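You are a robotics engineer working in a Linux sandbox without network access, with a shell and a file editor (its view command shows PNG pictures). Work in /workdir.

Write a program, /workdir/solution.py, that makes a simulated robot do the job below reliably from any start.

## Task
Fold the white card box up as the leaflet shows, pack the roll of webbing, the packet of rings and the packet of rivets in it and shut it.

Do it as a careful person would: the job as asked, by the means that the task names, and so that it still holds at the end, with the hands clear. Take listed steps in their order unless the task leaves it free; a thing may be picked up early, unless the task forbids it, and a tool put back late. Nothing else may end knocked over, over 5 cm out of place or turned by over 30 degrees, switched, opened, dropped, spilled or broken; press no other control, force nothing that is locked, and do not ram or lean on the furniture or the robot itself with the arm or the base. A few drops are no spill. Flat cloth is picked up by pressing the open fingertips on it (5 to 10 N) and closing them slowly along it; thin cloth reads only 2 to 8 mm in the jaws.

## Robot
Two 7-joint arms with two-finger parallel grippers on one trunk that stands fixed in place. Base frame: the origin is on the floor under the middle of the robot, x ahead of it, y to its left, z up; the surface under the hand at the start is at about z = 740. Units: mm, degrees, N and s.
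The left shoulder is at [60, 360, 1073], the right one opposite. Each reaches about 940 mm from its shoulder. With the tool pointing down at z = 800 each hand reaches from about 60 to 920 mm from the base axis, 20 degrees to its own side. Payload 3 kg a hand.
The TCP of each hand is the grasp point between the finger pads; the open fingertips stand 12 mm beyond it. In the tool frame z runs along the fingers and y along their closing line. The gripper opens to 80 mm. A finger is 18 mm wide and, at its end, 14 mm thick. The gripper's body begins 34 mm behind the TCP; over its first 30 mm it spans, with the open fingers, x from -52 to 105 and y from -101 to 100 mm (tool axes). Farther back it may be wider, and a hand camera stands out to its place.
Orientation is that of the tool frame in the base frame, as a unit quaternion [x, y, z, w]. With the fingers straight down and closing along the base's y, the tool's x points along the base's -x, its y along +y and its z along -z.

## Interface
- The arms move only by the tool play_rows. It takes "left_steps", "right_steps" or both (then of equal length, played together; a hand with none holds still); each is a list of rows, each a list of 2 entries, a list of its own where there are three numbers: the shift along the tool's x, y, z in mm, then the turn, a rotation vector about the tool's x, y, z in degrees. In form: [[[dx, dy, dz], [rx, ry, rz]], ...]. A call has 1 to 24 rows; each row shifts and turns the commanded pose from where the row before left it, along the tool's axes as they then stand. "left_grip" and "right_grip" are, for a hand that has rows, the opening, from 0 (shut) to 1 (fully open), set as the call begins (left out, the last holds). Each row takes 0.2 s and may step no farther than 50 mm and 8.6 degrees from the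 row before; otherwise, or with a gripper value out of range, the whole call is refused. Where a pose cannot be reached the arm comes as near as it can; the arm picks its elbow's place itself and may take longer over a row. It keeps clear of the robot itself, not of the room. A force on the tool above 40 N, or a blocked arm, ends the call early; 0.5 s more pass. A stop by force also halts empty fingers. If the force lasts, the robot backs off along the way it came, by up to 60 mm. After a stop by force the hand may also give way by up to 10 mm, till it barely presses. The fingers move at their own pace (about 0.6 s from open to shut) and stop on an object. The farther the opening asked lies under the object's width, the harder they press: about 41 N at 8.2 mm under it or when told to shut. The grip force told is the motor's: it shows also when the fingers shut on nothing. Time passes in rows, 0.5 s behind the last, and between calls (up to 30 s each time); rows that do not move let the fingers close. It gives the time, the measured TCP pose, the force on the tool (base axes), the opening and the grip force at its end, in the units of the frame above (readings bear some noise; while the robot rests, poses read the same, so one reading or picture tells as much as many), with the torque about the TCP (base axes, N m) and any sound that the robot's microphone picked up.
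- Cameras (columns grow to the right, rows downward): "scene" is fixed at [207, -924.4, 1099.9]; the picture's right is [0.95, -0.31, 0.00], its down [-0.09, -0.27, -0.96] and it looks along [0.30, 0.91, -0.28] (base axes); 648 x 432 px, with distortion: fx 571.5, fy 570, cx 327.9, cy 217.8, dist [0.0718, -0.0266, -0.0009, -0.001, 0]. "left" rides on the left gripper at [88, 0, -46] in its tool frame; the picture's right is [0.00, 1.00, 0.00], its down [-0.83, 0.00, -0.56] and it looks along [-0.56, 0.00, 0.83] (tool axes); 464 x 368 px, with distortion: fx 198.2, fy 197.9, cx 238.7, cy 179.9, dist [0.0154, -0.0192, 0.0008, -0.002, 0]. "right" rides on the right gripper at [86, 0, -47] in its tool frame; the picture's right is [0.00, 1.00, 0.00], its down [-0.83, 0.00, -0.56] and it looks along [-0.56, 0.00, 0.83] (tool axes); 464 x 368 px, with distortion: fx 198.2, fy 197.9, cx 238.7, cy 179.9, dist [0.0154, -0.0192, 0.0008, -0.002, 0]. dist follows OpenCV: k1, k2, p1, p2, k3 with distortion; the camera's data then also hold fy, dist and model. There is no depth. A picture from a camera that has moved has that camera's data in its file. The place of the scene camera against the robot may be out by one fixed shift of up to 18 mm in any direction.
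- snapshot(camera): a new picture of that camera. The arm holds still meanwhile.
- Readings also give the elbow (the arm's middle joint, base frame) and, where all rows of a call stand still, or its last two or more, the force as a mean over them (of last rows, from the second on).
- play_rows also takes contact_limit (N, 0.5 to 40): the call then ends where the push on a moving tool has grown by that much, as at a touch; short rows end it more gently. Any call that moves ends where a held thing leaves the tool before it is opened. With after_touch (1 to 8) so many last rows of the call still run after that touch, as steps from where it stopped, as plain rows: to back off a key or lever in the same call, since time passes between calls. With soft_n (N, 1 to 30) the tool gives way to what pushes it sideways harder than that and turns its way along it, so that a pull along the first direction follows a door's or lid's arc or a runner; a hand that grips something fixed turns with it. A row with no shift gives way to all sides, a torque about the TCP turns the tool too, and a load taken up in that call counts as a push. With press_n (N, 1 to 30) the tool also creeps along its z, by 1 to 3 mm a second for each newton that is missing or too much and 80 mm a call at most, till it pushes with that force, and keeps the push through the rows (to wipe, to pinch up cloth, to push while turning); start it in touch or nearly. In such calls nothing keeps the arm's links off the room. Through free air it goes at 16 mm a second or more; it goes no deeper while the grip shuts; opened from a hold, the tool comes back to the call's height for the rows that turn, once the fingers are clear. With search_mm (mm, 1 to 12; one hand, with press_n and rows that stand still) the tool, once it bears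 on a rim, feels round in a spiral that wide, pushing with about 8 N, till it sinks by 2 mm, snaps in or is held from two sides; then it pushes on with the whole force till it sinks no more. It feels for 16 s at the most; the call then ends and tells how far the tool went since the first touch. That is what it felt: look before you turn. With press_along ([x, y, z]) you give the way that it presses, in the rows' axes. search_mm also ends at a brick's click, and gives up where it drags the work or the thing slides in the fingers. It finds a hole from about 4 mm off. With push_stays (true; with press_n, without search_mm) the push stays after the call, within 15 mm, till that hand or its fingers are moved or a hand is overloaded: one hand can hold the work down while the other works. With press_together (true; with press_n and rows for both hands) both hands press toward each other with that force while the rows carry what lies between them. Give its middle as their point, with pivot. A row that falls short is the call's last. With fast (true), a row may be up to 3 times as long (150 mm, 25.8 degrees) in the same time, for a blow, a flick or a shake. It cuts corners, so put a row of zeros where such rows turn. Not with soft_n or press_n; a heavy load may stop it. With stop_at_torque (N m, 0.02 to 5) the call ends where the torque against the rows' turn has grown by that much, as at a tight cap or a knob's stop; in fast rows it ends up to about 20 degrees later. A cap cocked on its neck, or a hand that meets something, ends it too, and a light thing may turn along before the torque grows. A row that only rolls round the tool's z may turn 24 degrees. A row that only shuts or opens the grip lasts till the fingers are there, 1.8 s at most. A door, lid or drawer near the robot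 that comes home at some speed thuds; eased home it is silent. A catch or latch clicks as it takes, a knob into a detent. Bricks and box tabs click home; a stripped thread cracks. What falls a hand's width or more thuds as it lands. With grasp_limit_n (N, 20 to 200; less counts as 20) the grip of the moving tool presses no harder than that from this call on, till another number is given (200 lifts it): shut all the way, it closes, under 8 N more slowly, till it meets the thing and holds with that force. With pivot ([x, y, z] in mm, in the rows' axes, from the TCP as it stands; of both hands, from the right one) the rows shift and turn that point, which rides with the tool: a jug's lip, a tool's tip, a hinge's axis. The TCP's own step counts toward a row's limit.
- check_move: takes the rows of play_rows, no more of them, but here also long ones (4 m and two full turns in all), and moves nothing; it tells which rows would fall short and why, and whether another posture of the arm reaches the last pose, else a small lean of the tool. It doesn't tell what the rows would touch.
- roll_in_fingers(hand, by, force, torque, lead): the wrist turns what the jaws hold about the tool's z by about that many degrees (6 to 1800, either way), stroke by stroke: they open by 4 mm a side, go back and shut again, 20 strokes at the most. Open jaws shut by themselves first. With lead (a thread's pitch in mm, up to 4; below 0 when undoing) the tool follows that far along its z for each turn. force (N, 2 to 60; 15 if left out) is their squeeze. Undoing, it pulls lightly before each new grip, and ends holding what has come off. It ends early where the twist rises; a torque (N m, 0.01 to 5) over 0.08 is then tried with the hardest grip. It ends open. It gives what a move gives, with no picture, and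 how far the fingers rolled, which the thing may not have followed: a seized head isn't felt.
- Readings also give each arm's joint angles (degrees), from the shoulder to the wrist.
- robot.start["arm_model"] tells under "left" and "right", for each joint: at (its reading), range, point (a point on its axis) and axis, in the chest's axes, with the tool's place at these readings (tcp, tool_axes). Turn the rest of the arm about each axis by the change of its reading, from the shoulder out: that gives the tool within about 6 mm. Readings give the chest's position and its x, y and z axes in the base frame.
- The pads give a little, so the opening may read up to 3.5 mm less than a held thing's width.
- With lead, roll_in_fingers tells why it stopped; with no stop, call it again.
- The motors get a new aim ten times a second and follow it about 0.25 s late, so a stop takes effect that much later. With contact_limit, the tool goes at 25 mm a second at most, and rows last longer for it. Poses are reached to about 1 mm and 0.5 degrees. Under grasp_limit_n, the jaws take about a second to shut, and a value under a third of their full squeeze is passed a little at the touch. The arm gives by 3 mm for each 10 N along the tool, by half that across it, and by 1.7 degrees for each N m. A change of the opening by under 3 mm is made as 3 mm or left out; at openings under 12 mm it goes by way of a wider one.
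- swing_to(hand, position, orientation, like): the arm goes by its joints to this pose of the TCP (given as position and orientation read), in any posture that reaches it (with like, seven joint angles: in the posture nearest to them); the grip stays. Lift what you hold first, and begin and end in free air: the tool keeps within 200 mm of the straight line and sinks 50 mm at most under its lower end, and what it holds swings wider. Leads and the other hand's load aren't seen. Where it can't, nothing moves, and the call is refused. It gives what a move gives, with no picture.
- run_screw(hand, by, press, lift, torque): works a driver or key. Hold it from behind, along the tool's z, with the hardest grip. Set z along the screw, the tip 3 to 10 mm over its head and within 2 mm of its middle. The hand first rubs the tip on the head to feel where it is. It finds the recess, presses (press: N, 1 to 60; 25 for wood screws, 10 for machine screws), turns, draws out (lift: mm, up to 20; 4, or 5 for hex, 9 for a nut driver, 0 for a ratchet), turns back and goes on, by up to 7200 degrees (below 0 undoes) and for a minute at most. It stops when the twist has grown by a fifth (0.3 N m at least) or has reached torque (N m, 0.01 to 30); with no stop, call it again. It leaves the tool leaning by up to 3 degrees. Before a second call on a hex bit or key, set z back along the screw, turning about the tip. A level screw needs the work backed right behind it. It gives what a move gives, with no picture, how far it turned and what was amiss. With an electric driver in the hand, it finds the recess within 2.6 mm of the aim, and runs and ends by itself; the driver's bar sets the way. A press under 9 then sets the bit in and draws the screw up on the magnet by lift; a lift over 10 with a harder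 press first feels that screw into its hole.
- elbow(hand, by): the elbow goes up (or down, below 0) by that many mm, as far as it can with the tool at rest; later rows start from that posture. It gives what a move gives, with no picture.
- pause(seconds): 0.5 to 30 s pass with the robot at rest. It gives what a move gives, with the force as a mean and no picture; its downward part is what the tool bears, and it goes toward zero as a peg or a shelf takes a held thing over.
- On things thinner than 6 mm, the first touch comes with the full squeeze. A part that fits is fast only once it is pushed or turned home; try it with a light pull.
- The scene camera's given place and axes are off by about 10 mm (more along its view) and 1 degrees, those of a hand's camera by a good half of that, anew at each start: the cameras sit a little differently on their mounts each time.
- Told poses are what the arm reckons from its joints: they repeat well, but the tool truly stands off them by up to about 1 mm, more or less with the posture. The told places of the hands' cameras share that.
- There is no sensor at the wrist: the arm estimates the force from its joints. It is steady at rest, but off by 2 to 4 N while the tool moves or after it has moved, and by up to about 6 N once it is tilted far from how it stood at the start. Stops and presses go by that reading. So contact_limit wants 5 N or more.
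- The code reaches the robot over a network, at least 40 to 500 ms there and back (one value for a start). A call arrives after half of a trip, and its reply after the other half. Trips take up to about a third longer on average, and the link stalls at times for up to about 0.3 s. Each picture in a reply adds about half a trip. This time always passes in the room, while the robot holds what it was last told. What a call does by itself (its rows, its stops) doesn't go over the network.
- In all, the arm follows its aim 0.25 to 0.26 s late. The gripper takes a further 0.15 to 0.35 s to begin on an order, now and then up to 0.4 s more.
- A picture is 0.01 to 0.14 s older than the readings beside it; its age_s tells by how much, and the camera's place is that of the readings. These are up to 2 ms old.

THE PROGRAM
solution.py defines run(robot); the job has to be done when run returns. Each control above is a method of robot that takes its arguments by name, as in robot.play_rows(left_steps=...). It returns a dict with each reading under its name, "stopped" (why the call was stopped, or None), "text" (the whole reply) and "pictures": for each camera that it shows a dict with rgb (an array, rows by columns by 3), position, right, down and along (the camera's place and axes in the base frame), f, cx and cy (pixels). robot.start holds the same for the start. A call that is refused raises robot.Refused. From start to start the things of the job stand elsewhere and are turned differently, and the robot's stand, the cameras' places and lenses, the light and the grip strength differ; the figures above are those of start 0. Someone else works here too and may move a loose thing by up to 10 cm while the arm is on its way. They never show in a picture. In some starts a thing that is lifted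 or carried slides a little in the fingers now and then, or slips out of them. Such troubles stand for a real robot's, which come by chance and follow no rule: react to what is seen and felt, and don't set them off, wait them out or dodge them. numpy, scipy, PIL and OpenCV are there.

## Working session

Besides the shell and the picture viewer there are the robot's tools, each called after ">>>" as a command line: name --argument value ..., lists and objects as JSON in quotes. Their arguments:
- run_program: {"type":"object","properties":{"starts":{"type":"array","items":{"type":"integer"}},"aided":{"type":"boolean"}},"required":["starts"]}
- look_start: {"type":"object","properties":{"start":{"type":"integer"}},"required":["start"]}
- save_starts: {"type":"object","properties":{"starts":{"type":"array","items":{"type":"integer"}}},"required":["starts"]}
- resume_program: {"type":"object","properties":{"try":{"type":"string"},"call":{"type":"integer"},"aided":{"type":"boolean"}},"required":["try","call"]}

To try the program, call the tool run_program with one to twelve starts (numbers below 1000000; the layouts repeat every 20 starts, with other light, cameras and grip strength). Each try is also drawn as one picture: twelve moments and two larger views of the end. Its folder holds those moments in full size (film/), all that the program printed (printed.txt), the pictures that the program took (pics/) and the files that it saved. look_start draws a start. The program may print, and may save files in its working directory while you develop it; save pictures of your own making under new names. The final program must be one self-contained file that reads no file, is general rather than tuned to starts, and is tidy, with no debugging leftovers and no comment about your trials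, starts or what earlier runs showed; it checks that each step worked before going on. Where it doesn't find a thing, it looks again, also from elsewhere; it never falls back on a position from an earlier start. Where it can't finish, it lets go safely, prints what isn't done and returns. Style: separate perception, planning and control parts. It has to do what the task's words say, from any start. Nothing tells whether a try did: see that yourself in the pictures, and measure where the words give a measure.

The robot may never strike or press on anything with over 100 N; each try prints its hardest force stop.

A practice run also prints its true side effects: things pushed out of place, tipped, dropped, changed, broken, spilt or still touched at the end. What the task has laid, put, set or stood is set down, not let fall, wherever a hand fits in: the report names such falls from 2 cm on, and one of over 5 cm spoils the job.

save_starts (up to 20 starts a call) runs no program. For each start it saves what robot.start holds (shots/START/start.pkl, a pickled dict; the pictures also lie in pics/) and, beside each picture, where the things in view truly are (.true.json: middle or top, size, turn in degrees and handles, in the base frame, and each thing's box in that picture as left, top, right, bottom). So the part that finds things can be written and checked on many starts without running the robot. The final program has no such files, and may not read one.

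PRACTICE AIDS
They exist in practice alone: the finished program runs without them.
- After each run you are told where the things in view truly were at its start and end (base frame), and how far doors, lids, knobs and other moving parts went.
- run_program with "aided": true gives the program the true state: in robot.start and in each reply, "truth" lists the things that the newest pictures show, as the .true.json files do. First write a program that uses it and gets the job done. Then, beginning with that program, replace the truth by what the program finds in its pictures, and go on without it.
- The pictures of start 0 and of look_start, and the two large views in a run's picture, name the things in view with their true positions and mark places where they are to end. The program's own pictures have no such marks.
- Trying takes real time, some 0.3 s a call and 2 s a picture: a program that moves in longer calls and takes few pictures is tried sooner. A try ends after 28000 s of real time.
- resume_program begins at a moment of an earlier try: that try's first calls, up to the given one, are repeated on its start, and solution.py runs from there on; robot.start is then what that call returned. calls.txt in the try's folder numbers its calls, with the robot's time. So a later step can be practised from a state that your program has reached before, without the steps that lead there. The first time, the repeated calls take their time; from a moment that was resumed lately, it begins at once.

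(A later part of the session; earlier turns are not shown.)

View /workdir/view/s0.png

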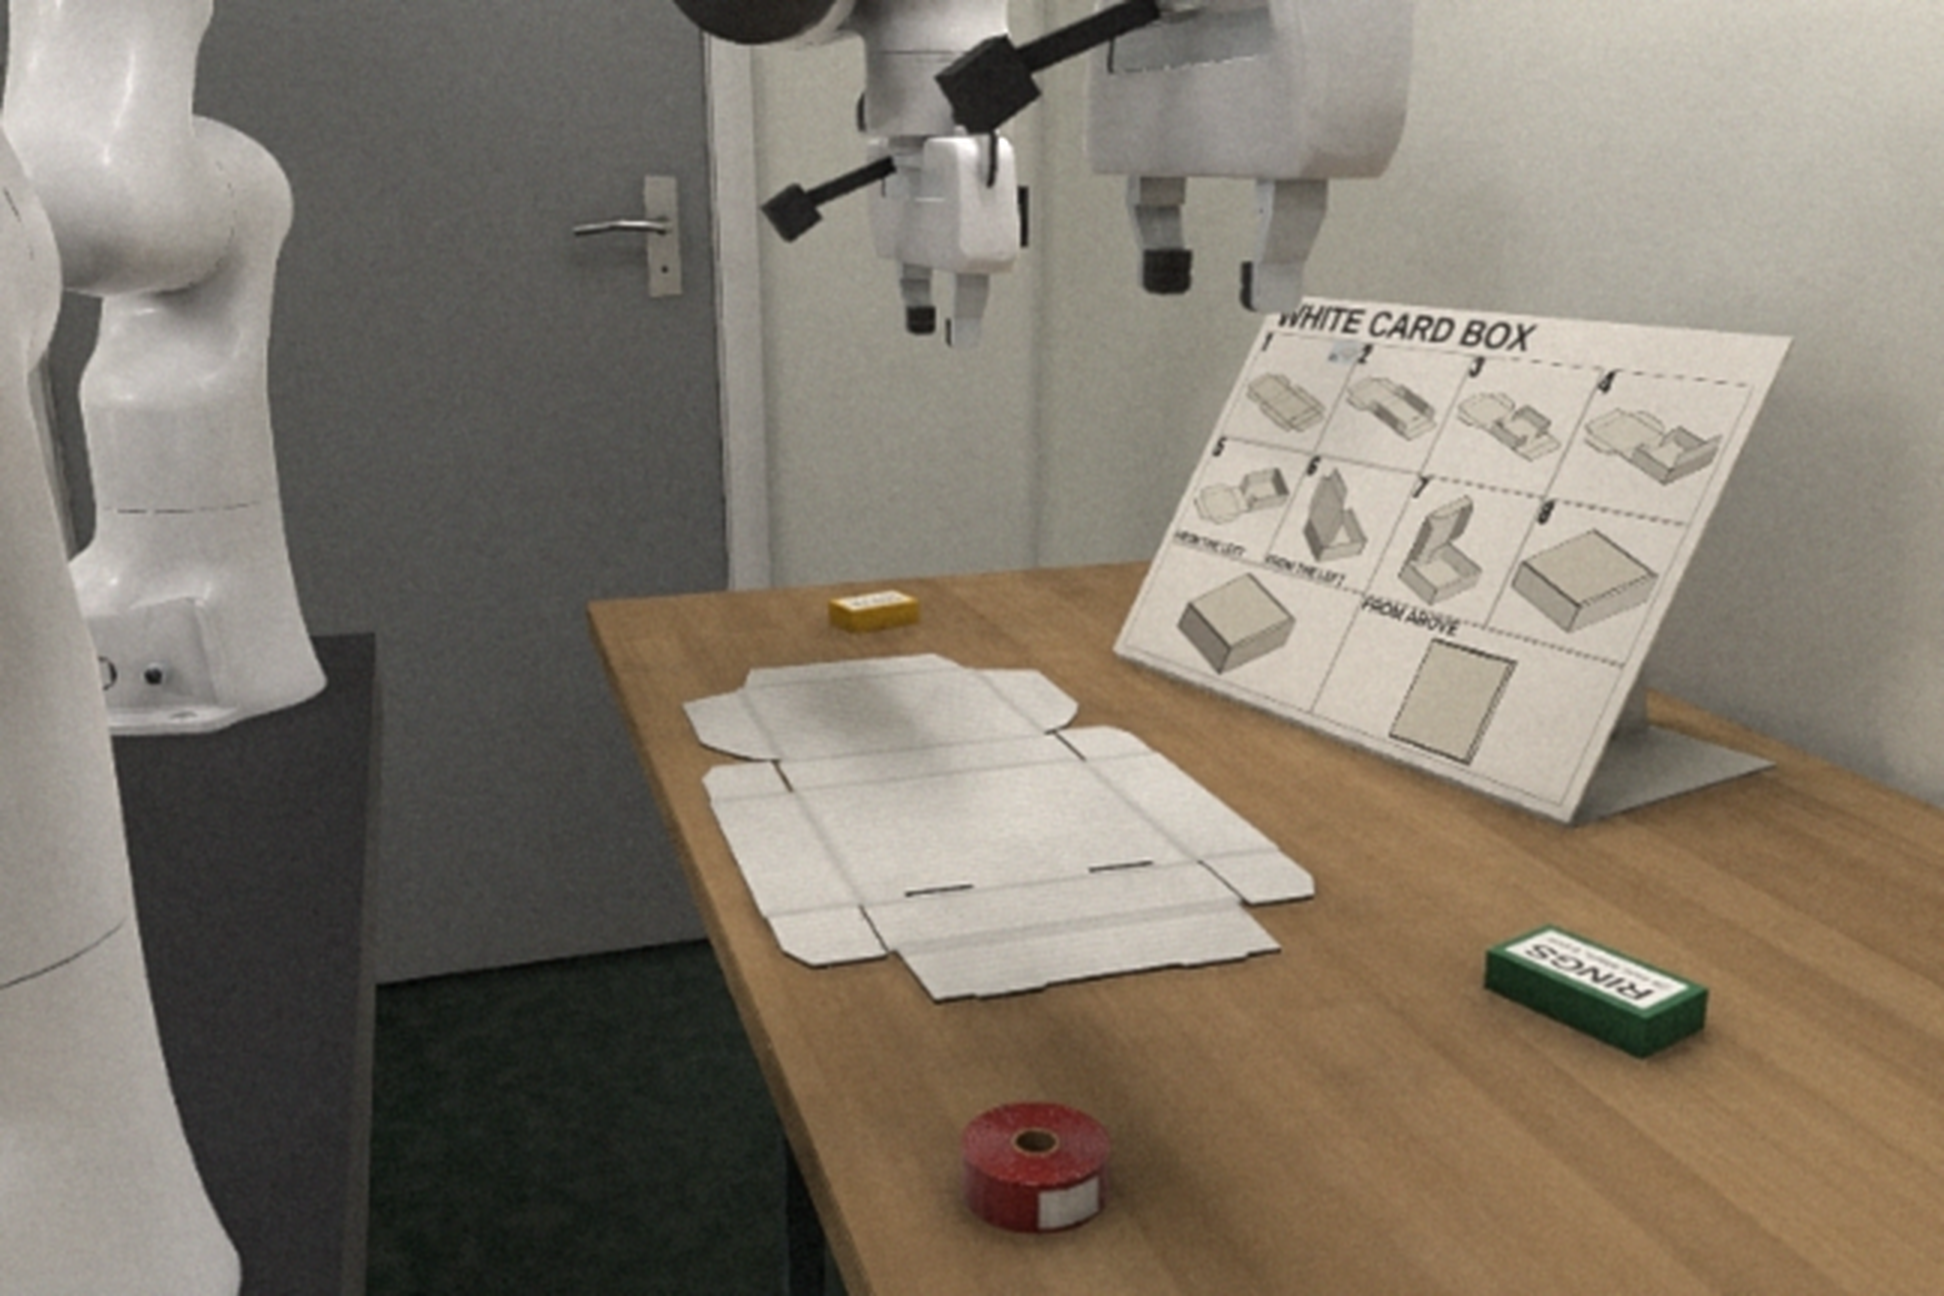

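View /workdir/view/scene0.png

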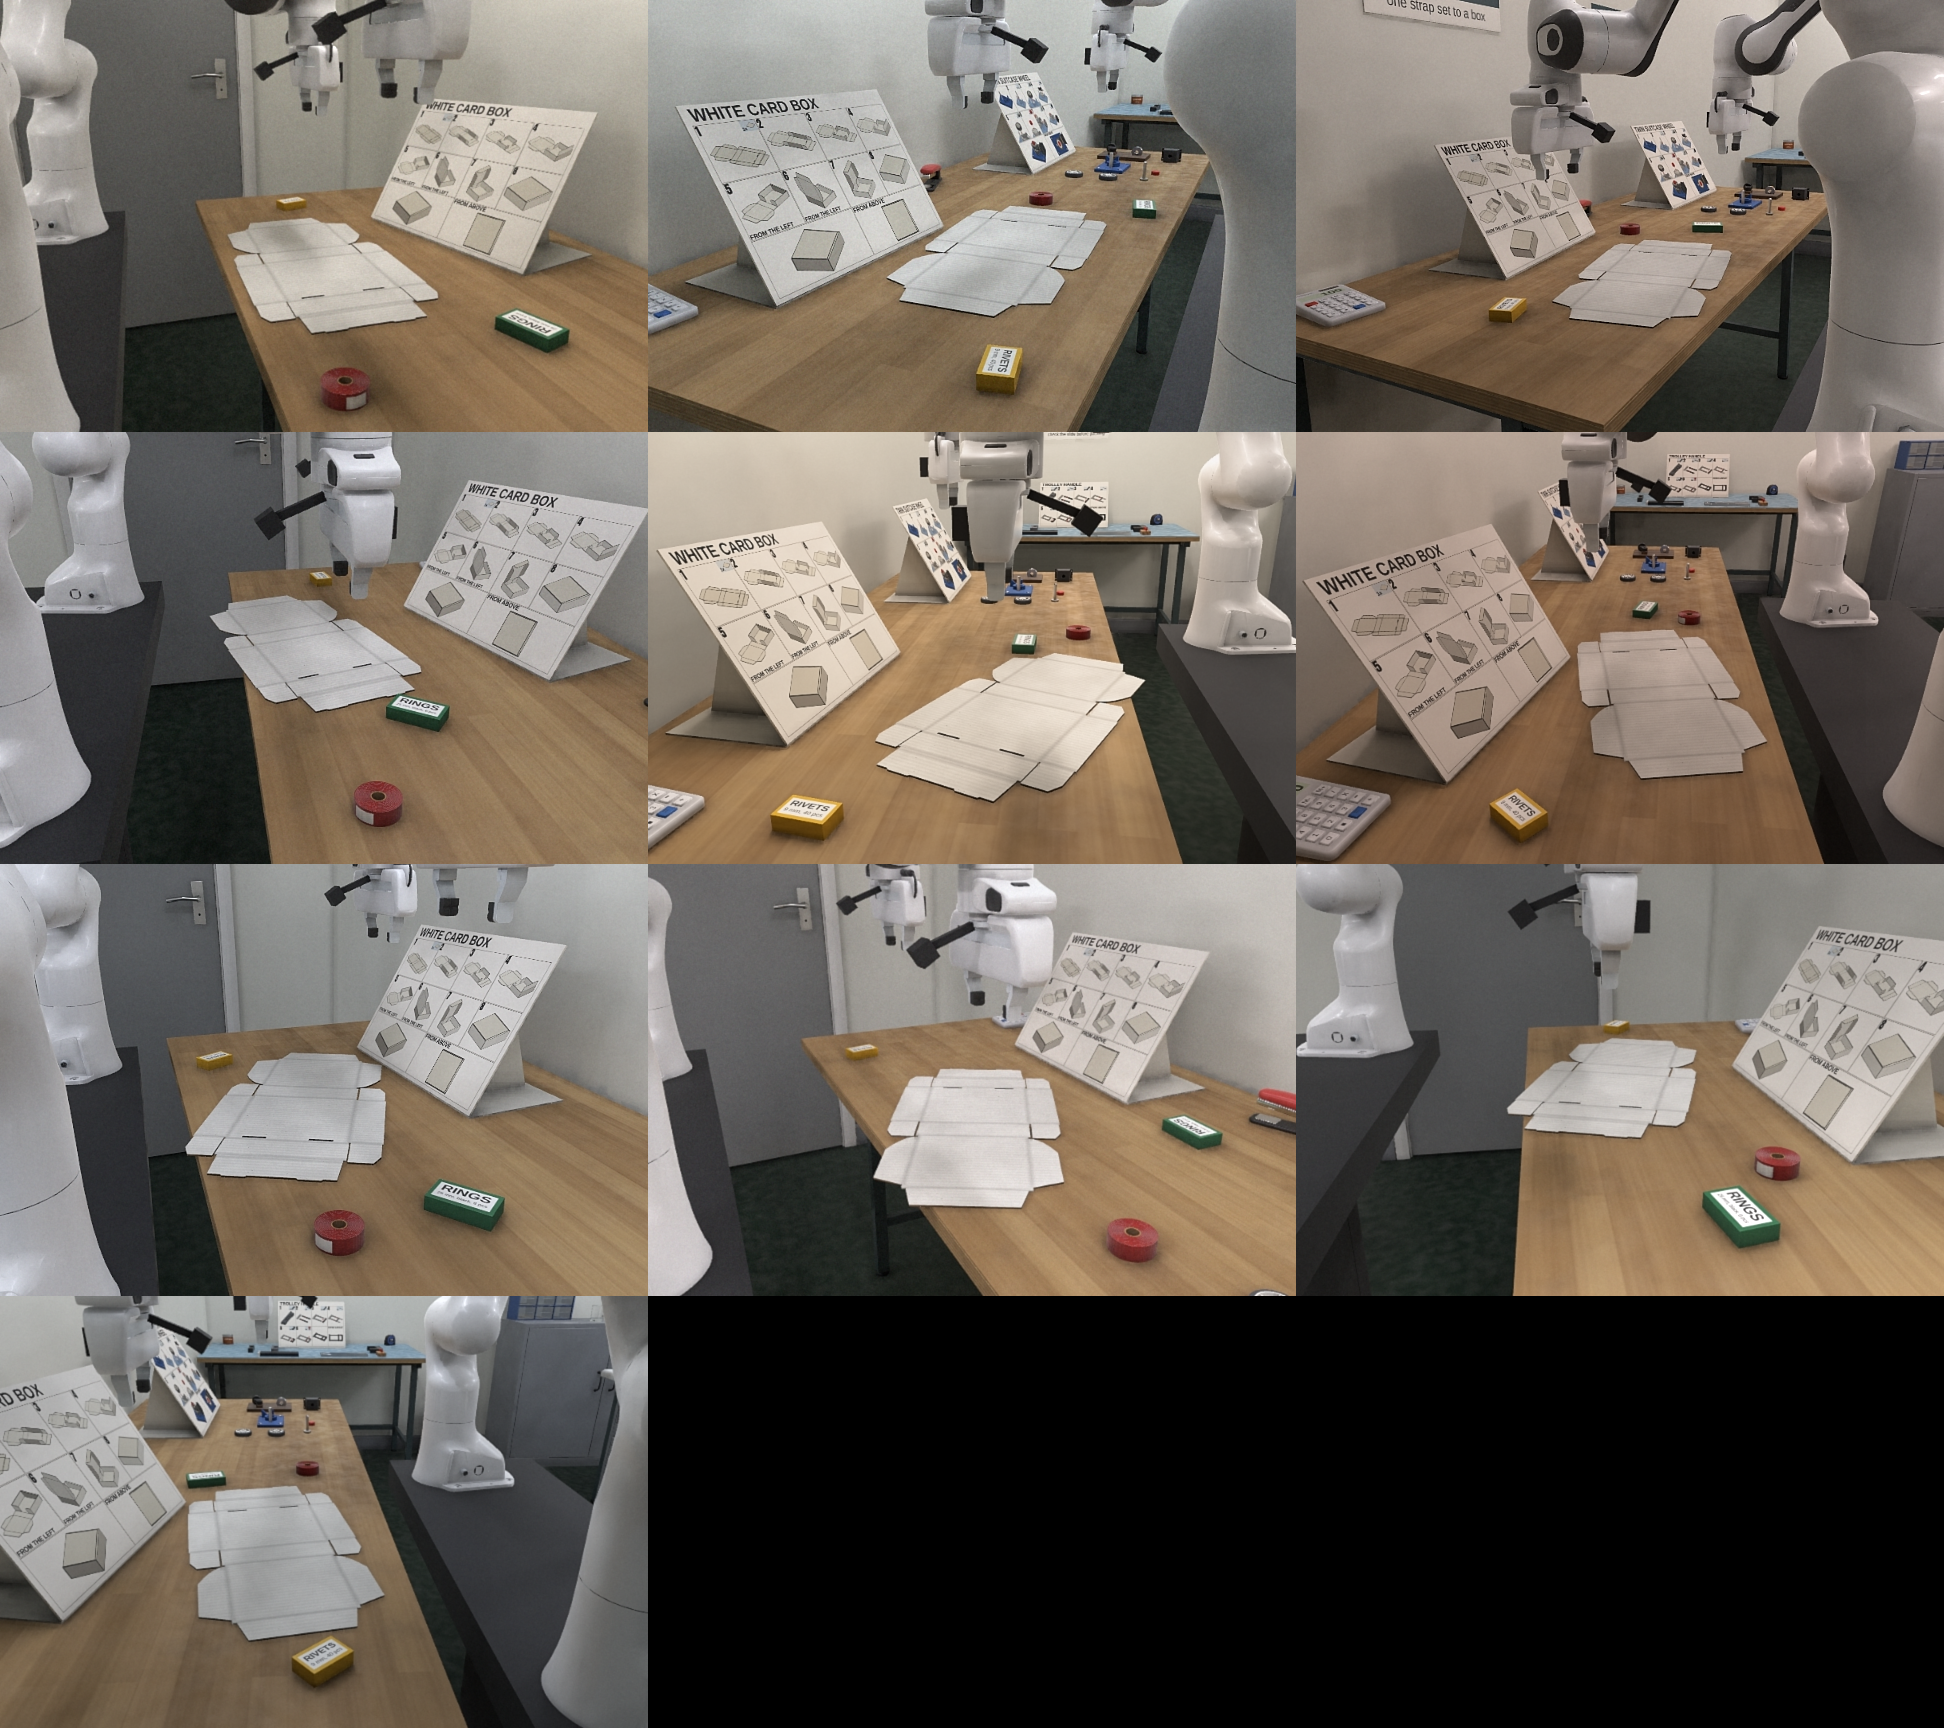

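View /workdir/view/scene1.png

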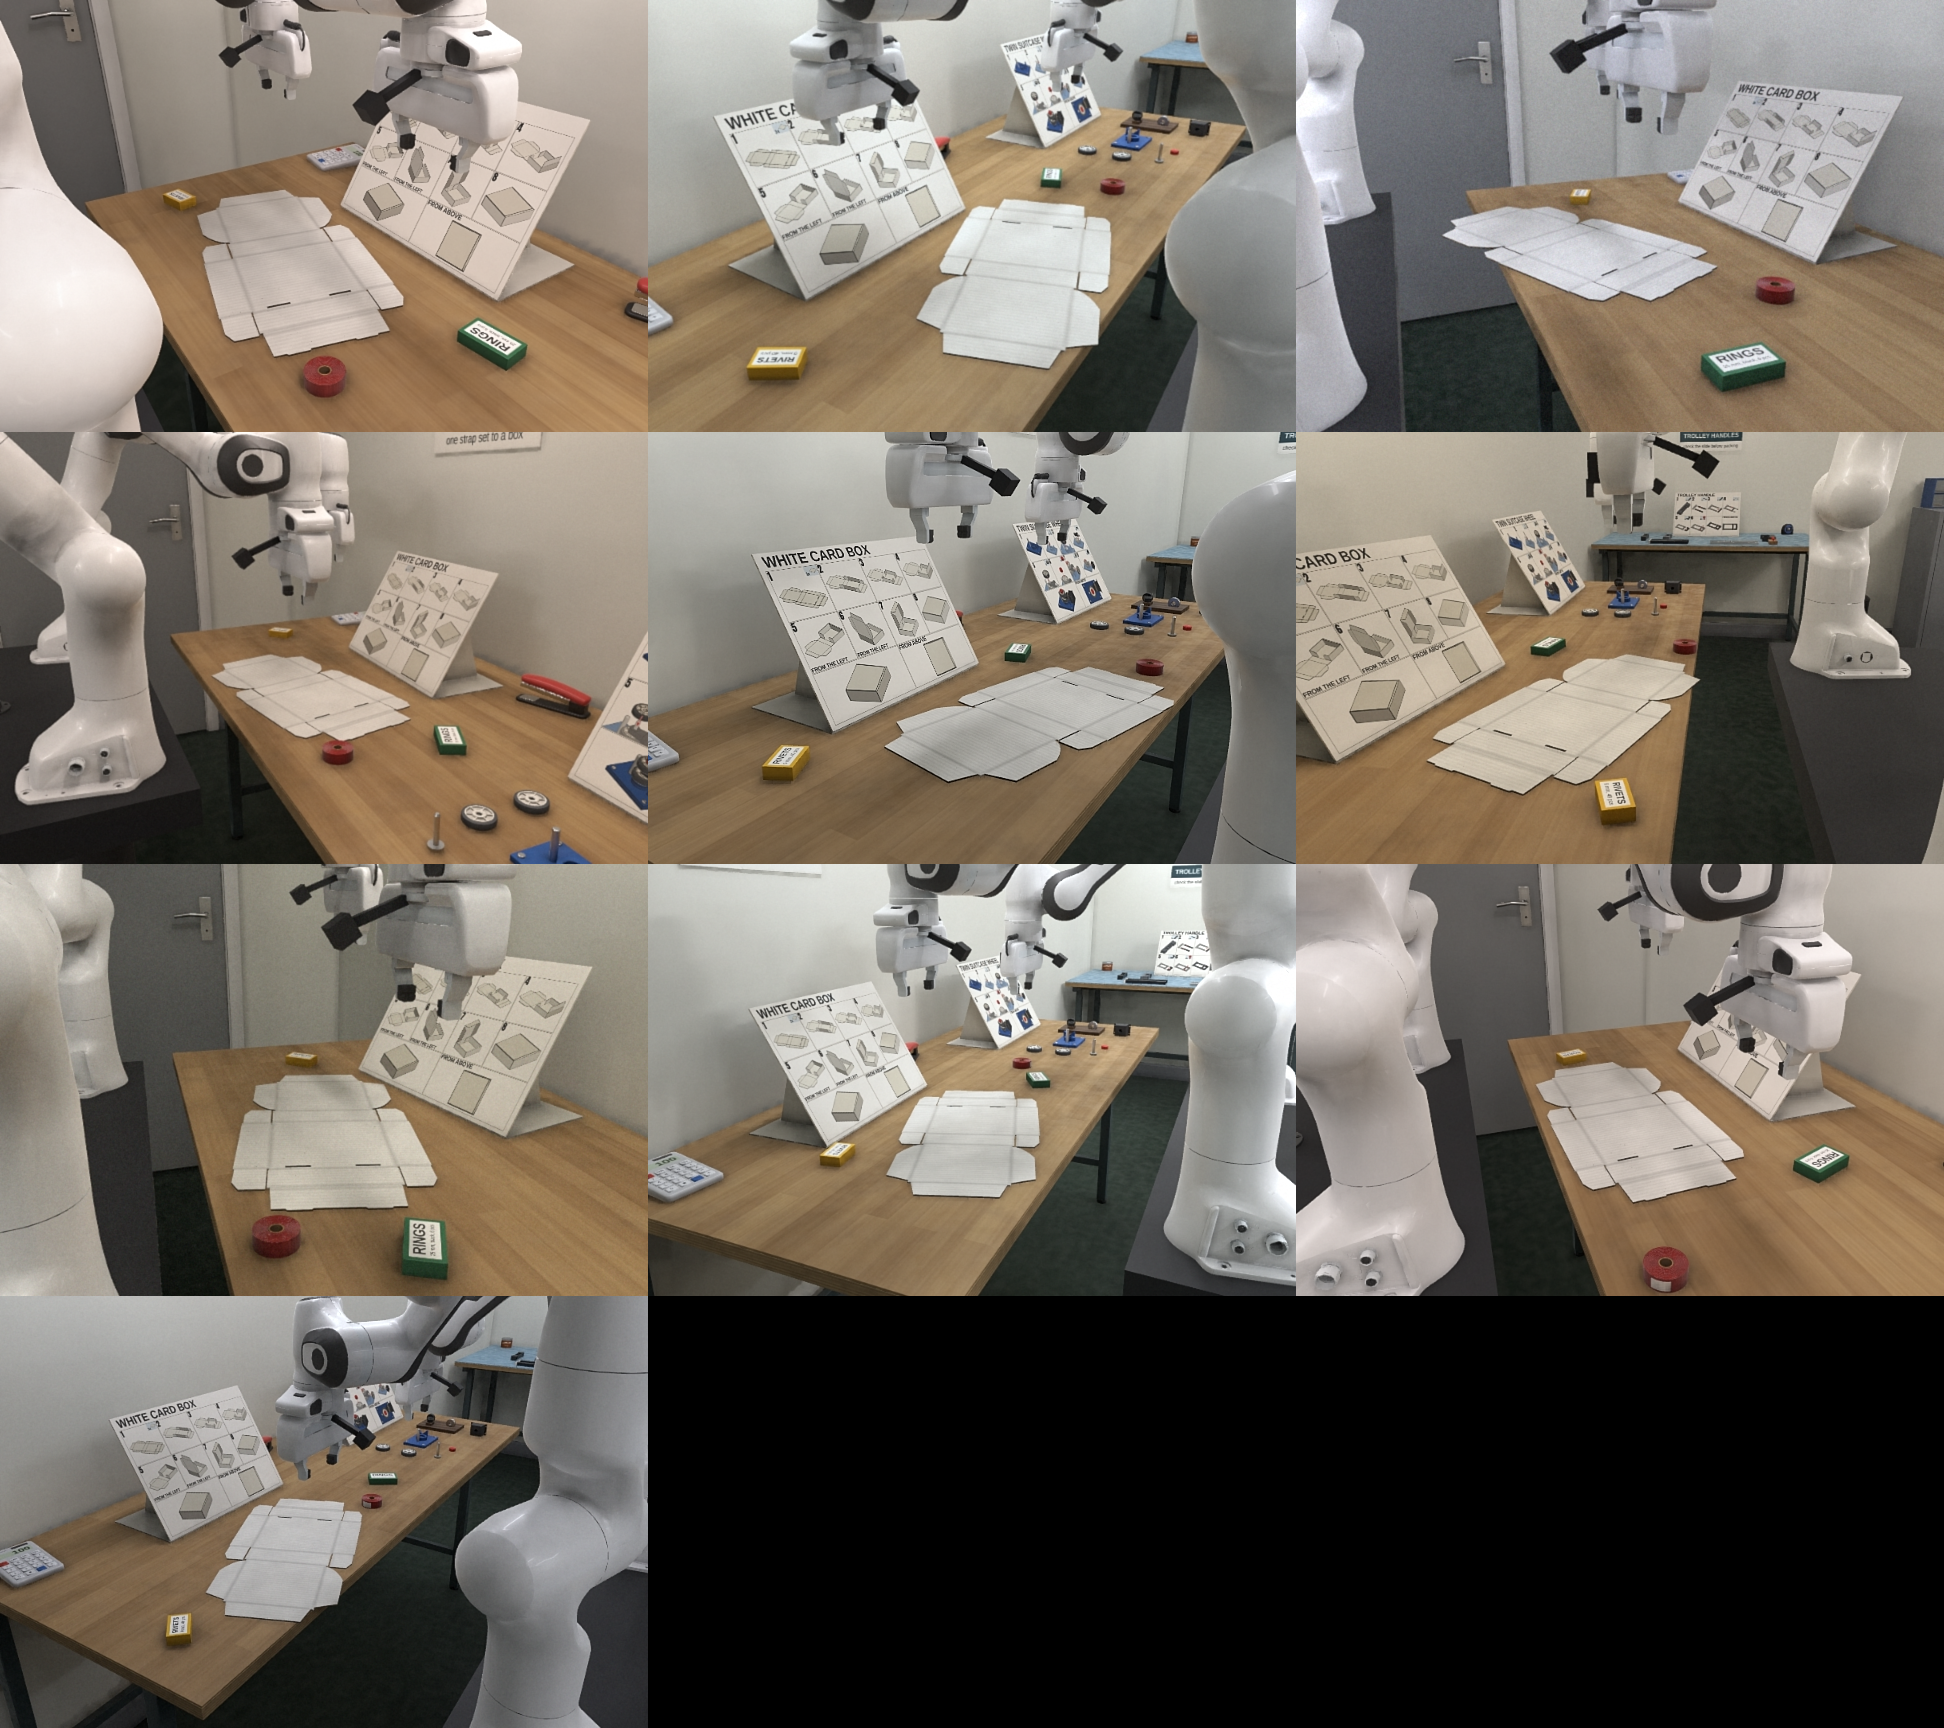

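```bash
cd /workdir; python3 - <<'E'
import json,pickle
names={}
for i in range(20):
    T={}
    for c in ('scene','left','right'):
        for t in json.load(open(f'/workdir/shots/{i}/pics/000_{c}.true.json'))['things']: T[t['name']]=t
    for n,t in T.items(): names.setdefault(n,(i,t))
    s=pickle.load(open(f'shots/{i}/start.pkl','rb'))
    f=lambda n:(tuple(int(x) for x in T[n]['centre'])+(int(T[n]['yaw']),)) if n in T else None
    print(i,*[f(n) for n in ('white card box','roll of webbing','packet of rings','packet of rivets','leaflet')],[int(x) for x in s['left_position']],[int(x) for x in s['right_position']], s['pictures']['scene']['position'].astype(int))
for n,(i,t) in names.items(): 
    t.pop('box',0); print(i,t)
E
python3 -c "
import pickle,numpy as np
from PIL import Image
im=pickle.load(open('shots/1/start.pkl','rb'))['pictures']['scene']['rgb']
Image.fromarray(im[80:320,20:300]).resize((280*5,240*5),Image.LANCZOS).save('view/s0.png')
"
```

```text
0 (493, -49, 741, 0) (401, -391, 750, 9) (683, -334, 750, 109) (546, 404, 750, -165) None [523, 132, 1007] [506, -293, 1063] [ 207 -924 1099]
1 (481, -182, 741, 4) (531, -434, 750, -3) (301, -443, 750, 101) (322, 281, 750, 104) (746, 41, 873, -93) [485, 7, 1012] [416, -536, 1000] [ 115  763 1075]
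2 (535, -139, 741, 12) (731, -374, 750, 117) (555, -487, 750, -157) (637, 241, 750, -74) None [610, 119, 973] [455, -352, 979] [  27  950 1087]
3 (465, -39, 741, 13) (454, -477, 750, -52) (567, -290, 750, -40) (556, 406, 750, -83) None [572, 153, 979] [453, -327, 971] [ 293 -988 1178]
4 (475, 110, 741, 157) (356, -367, 750, 50) (470, -269, 750, 89) (663, 385, 750, 170) None [470, 247, 984] [623, -261, 1041] [ 390  882 1099]
5 (440, -10, 741, 12) (361, -285, 750, 133) (471, -335, 750, -102) (576, 431, 750, 141) (742, 150, 873, -101) [518, 129, 1024] [582, -303, 990] [ 394  899 1171]
6 (396, -14, 741, -25) (352, -341, 750, -60) (508, -335, 750, -51) (310, 304, 750, -151) (738, 109, 873, -86) [615, 161, 1007] [498, -317, 1081] [ 165 -829 1121]
7 (582, -99, 741, 151) (550, -554, 750, 112) (828, -370, 750, 88) (477, 284, 750, -169) None [513, 98, 1015] [487, -337, 984] [ 152 -983 1139]
8 (527, 5, 741, -19) (697, -321, 750, -58) (611, -428, 750, -79) (595, 432, 750, 56) None [531, 166, 1057] [492, -239, 980] [ 435 -907 1075]
9 (450, -105, 741, 10) (370, -407, 750, -75) (594, -337, 750, 15) (372, 300, 750, -141) (755, -32, 873, -102) [619, 33, 1013] [460, -335, 1053] [ 406  828 1169]
10 (459, -1, 741, -14) (361, -244, 750, 73) (588, -314, 750, 98) (395, 379, 750, 104) None [573, 248, 992] [516, -244, 1025] [  54 -718 1265]
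11 (478, -83, 741, 19) (444, -419, 750, 7) (584, -396, 750, -68) (591, 401, 750, 33) (767, 61, 873, -92) [663, 147, 985] [550, -365, 983] [  75  777 1226]
12 (486, -74, 741, 26) (670, -333, 750, 132) (516, -487, 750, 0) (563, 258, 750, 65) None [563, 40, 1007] [452, -366, 1013] [ 190 -935 1082]
13 (481, -237, 741, 11) (401, -491, 750, 87) (605, -533, 750, 63) (580, 285, 750, 132) (800, -132, 873, -91) [626, 21, 1017] [370, -393, 1015] [    6 -1313  1211]
14 (443, -92, 741, -13) (371, -347, 750, -65) (647, -287, 750, 109) (655, 347, 750, -61) None [535, 143, 1052] [588, -315, 1006] [  79  796 1127]
15 (533, -4, 741, 160) (356, -403, 750, -54) (664, -359, 750, 77) (402, 214, 750, 110) None [406, 54, 1065] [510, -364, 1032] [ 307  755 1117]
16 (429, -54, 741, -14) (289, -289, 750, 170) (438, -355, 750, 63) (504, 378, 750, -41) (751, 107, 873, -77) [532, 149, 1043] [443, -312, 1016] [ 157 -846 1118]
17 (567, 88, 741, 20) (618, -357, 750, -73) (523, -222, 750, -58) (713, 370, 750, 100) (866, 133, 873, -88) [619, 217, 1048] [551, -165, 1000] [  81 1150 1193]
18 (443, -159, 741, 2) (356, -500, 750, -35) (678, -362, 750, -160) (409, 236, 750, -166) (782, 10, 873, -89) [542, 31, 1041] [513, -426, 977] [ 166 -957 1203]
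19 (678, -32, 741, 24) (613, -278, 750, 178) (663, -436, 750, -146) (634, 392, 750, -47) None [515, 128, 999] [539, -358, 986] [ -16  963 1366]
0 {'name': 'white card box', 'centre': [493.0, -49.0, 741.0], 'size': [183.0, 173.0, 3.0], 'yaw': 0.0, 'tilt': 0, 'foot_top_z': [740.0, 743.0]}
0 {'name': 'roll of webbing', 'centre': [401.0, -391.0, 750.0], 'size': [52.0, 52.0, 20.0], 'yaw': 9.0, 'tilt': 0, 'foot_top_z': [740.0, 760.0]}
0 {'name': 'white card box inside', 'top': [493.0, -48.0, 743.0], 'size': [156.0, 136.0], 'yaw': 0.0}
0 {'name': 'packet of rings', 'centre': [683.0, -334.0, 750.0], 'size': [80.0, 46.0, 20.0], 'yaw': 109.0, 'tilt': 0, 'foot_top_z': [740.0, 760.0]}
0 {'name': 'packet of rivets', 'centre': [546.0, 404.0, 750.0], 'size': [62.0, 40.0, 20.0], 'yaw': -165.0, 'tilt': 0, 'foot_top_z': [740.0, 760.0]}
0 {'name': 'white card box lid', 'centre': [493.0, 170.0, 741.0], 'moves': 'turns', 'axis': [1.0, 0.0, 0.0], 'pivot': [493.0, 88.0, 741.0], 'now': 0.0, 'shut_open': [90.0, 0.0]}
0 {'name': 'white card box back wall', 'centre': [493.0, 63.0, 741.0], 'moves': 'turns', 'axis': [1.0, 0.0, 0.0], 'pivot': [493.0, 37.0, 741.0], 'now': -0.0, 'shut_open': [90.0, 0.0]}
0 {'name': 'white card box right lid wing', 'centre': [600.0, 173.0, 741.0], 'handles': [[615.0, 185.0, 741.0]], 'moves': 'turns', 'axis': [0.0, -1.0, 0.0], 'pivot': [580.0, 170.0, 741.0], 'now': 0.0, 'shut_open': [90.0, 0.0]}
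0 {'name': 'white card box right back ear', 'centre': [610.0, 62.0, 741.0], 'handles': [[606.0, 84.0, 741.0]], 'moves': 'turns', 'axis': [1.0, 0.0, 0.0], 'pivot': [611.0, 34.0, 741.0], 'now': 0.0, 'shut_open': [90.0, 0.0]}
0 {'name': 'white card box left lid wing', 'centre': [386.0, 173.0, 741.0], 'handles': [[371.0, 185.0, 741.0]], 'moves': 'turns', 'axis': [0.0, 1.0, 0.0], 'pivot': [406.0, 170.0, 741.0], 'now': 0.0, 'shut_open': [90.0, 0.0]}
0 {'name': 'white card box lid flap', 'centre': [494.0, 272.0, 741.0], 'handles': [[494.0, 286.0, 741.0]], 'moves': 'turns', 'axis': [1.0, 0.0, 0.0], 'pivot': [493.0, 251.0, 741.0], 'now': 0.0, 'shut_open': [90.0, 0.0]}
0 {'name': 'white card box left back ear', 'centre': [376.0, 63.0, 741.0], 'handles': [[386.0, 85.0, 741.0]], 'moves': 'turns', 'axis': [1.0, 0.0, 0.0], 'pivot': [375.0, 34.0, 741.0], 'now': 0.0, 'shut_open': [90.0, 0.0]}
0 {'name': 'white card box inner wall', 'centre': [492.0, -219.0, 741.0], 'handles': [[492.0, -236.0, 741.0]], 'moves': 'turns', 'axis': [-1.0, 0.0, 0.0], 'pivot': [492.0, -194.0, 741.0], 'now': -0.0, 'shut_open': [90.0, 0.0]}
0 {'name': 'white card box right side', 'centre': [610.0, -50.0, 741.0], 'moves': 'turns', 'axis': [0.0, -1.0, 0.0], 'pivot': [584.0, -50.0, 741.0], 'now': 0.0, 'shut_open': [90.0, 0.0]}
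0 {'name': 'white card box wall top', 'centre': [492.0, -191.0, 741.0], 'moves': 'turns', 'axis': [-1.0, 0.0, 0.0], 'pivot': [492.0, -187.0, 741.0], 'now': -0.0, 'shut_open': [90.0, 0.0]}
0 {'name': 'white card box front wall', 'centre': [493.0, -162.0, 741.0], 'moves': 'turns', 'axis': [-1.0, 0.0, 0.0], 'pivot': [493.0, -136.0, 741.0], 'now': -0.0, 'shut_open': [90.0, 0.0]}
1 {'name': 'leaflet', 'centre': [746.0, 41.0, 873.0], 'size': [420.0, 193.0, 265.0], 'yaw': -93.0, 'tilt': 0, 'foot_top_z': [740.0, 1005.0]}
1 {'name': 'suitcase wheel', 'centre': [450.0, -745.0, 746.0], 'size': [49.0, 49.0, 13.0], 'yaw': -90.0, 'tilt': 0, 'foot_top_z': [740.0, 753.0]}
1 {'name': 'axle pin', 'centre': [360.0, -770.0, 766.0], 'size': [22.0, 22.0, 52.0], 'yaw': -90.0, 'tilt': 0, 'foot_top_z': [740.0, 792.0]}
2 {'name': 'white card box left front ear', 'centre': [443.0, -273.0, 741.0], 'handles': [[458.0, -293.0, 741.0]], 'moves': 'turns', 'axis': [-0.98, -0.2, 0.0], 'pivot': [437.0, -244.0, 741.0], 'now': -0.0, 'shut_open': [90.0, 0.0]}
2 {'name': 'white card box left side', 'centre': [420.0, -162.0, 741.0], 'moves': 'turns', 'axis': [-0.2, 0.98, 0.0], 'pivot': [446.0, -157.0, 741.0], 'now': 0.0, 'shut_open': [90.0, 0.0]}
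3 {'name': 'white card box right front ear', 'centre': [605.0, -123.0, 741.0], 'handles': [[606.0, -146.0, 741.0]], 'moves': 'turns', 'axis': [-0.97, -0.22, 0.0], 'pivot': [599.0, -94.0, 741.0], 'now': -0.0, 'shut_open': [90.0, 0.0]}
5 {'name': 'stapler arm', 'centre': [850.0, -381.0, 781.0], 'handles': [[836.0, -342.0, 796.0]], 'moves': 'turns', 'axis': [-0.94, -0.34, 0.0], 'pivot': [870.0, -435.0, 764.0], 'now': -0.0, 'shut_open': [0.0, 9.0]}
```

View /workdir/view/s0.png

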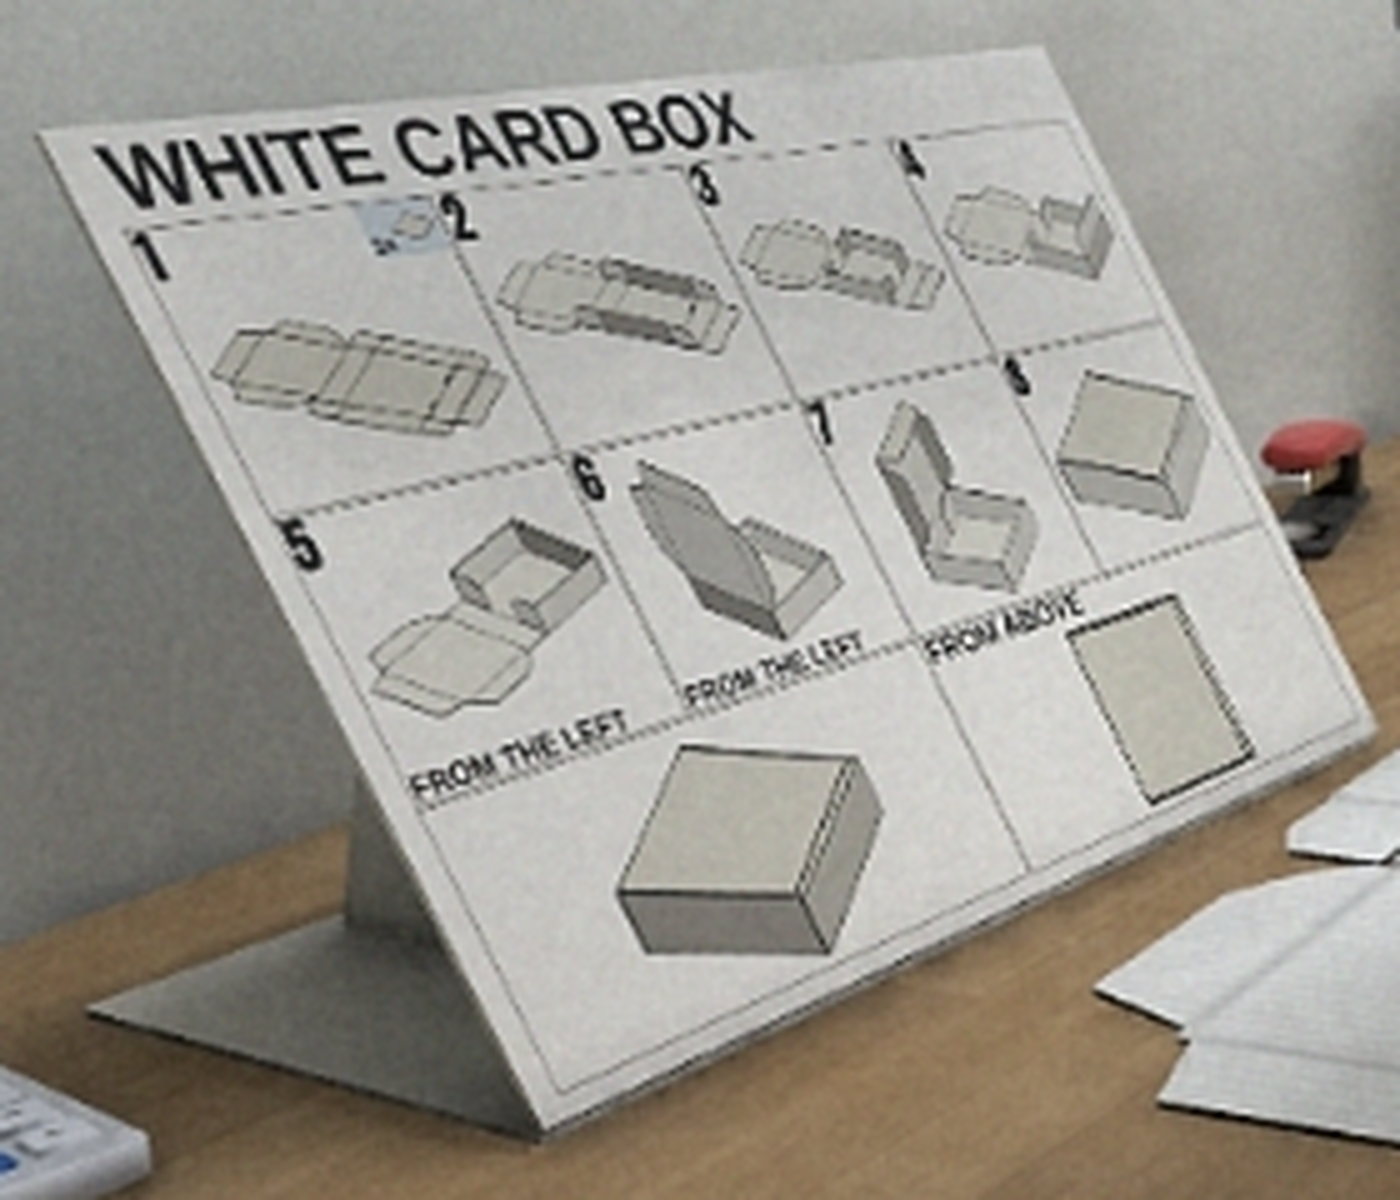

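```bash
mkdir -p /workdir/dev && cd /workdir/dev && cat > lib0.py <<'E'
import numpy as np, pickle, json, os
from scipy.spatial.transform import Rotation as Rot, Slerp
np.set_printoptions(precision=1, suppress=True, linewidth=200)
X,Y,Z=np.eye(3)
def rot(axis,deg): 
    a=np.asarray(axis,float); return Rot.from_rotvec(a/np.linalg.norm(a)*np.radians(deg)).as_matrix()
DOWN=np.diag([-1.,1,-1])
def unit(v):
    v=np.asarray(v,float); return v/np.linalg.norm(v)
def frame(z,y):
    z=unit(z); y=np.asarray(y,float); y=unit(y-z*(y@z)); return np.column_stack([np.cross(y,z),y,z])
class Rig:
    def __init__(s,robot):
        s.r=robot; s.last=robot.start; s.truth={}; s.n=0
        s.cmd={h:s.meas(h) for h in('left','right')}
        s.note(robot.start)
    def meas(s,h):
        return np.array(s.last[h+'_position'],float),Rot.from_quat(s.last[h+'_orientation']).as_matrix()
    def note(s,rep):
        if 'left_position' in rep: s.last=rep
        t=rep.get('truth')
        if t:
            if isinstance(t,dict): t=t.get('things',t)
            s.fresh=set()
            for x in t: s.truth[x['name']]=x; s.fresh.add(x['name'])
    def show(s,tag,hs=('left','right')):
        L=s.last
        print(f"[{s.n}] {tag} t={L['time']}",*[f"{h[0]}: p{np.array(L[h+'_position'])} d{np.array(L[h+'_position'])-s.cmd[h][0]} F{np.array(L[h+'_wrist_force'])} g{L[h+'_finger_gap']}" for h in hs], 'STOP '+str(L['stopped']) if L['stopped'] else '', [l for l in L['text'].split('\n') if 'sound' in l.lower() or 'heard' in l.lower()] or '')
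    def angles(s):
        print('   ',{n[15:]:t['now'] for n,t in s.truth.items() if n.startswith('white card box') and 'now' in t and n in s.fresh}, [(t['centre'],t['yaw'],t['tilt']) for n,t in s.truth.items() if n=='white card box' and n in s.fresh])
    def snap(s,cam,name=None):
        rep=s.r.snapshot(camera=cam); s.n+=1; s.note(rep)
        p=rep['pictures'][cam]
        if name: pickle.dump((p,rep.get('truth'),{k:v for k,v in rep.items() if k not in('pictures','truth')}),open(name+'.pkl','wb'))
        return p
    def dense(s,start,way,mm,deg):
        out=[]; p0,R0=start
        for p,R in way:
            p=p0 if p is None else np.asarray(p,float); R=R0 if R is None else R
            rv=Rot.from_matrix(R0.T@R).as_rotvec()
            n=max(1,int(np.ceil(max(np.linalg.norm(p-p0)/mm,np.degrees(np.linalg.norm(rv))/deg)-1e-6)))
            out+=[(p0+(p-p0)*k/n,R0@Rot.from_rotvec(rv*k/n).as_matrix()) for k in range(1,n+1)]
            p0,R0=p,R
        return out
    def go(s,left=None,right=None,mm=40,deg=8,lg=None,rg=None,tag='',**kw):
        ways={h:s.dense(s.cmd[h],w,mm,deg) for h,w in(('left',left),('right',right)) if w is not None}
        n=max(len(w) for w in ways.values())
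        for w in ways.values(): w+=[w[-1]]*(n-len(w))
        for a in range(0,n,24):
            args=dict(kw)
            for h,w in ways.items():
                p0,R0=s.cmd[h]; rows=[]
                for p,R in w[a:a+24]:
                    rows.append([(R0.T@(p-p0)).tolist(),np.degrees(Rot.from_matrix(R0.T@R).as_rotvec()).tolist()]); p0,R0=p,R
                args[h+'_steps']=rows; s.cmd[h]=(p0,R0)
                g=lg if h=='left' else rg
                if g is not None: args[h+'_grip']=g/80
            rep=s.r.play_rows(**args); s.n+=1; s.note(rep)
            s.show(tag,list(ways))
            if rep['stopped'] or 'press_n' in kw or 'soft_n' in kw:
                for h in ways: s.cmd[h]=s.meas(h)
                if rep['stopped']: return rep
        return rep
E
cat > e1.py <<'E'
def run(robot):
    g=Rig(robot)
    r=g.go(right=[([480,-330,1050],DOWN)],left=[([560,150,1000],rot(Y,-25)@DOWN)])
    print(r['text']); print(r.keys(), r['pictures'].keys())
    g.snap('left','leaf')
    top=rot(Y,34)@DOWN
    g.go(left=[([540,150,1000],top)])
    g.snap('left','top1')
    g.go(left=[([530,190,890],top)],right=[([530,-130,890],top)])
    g.snap('left','top2');g.snap('right','top3')
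    g.go(left=[([530,250,1000],top)],right=[([530,-20,890],top)])
    g.snap('right','top4')
    g.go(left=[([480,250,900],DOWN)],right=[([430,-560,960],DOWN)])
    g.snap('scene','f1')
    g.go(right=[([430,-560,960],rot(Z,80)@DOWN)])
    g.snap('scene','f2')
E
cat > mk.sh <<'E'
#!/bin/bash
cd /workdir/dev; cat "$@" > ../solution.py; python3 -m py_compile ../solution.py
E
chmod +x mk.sh; ./mk.sh lib0.py e1.py
```

```text
(no output)
```

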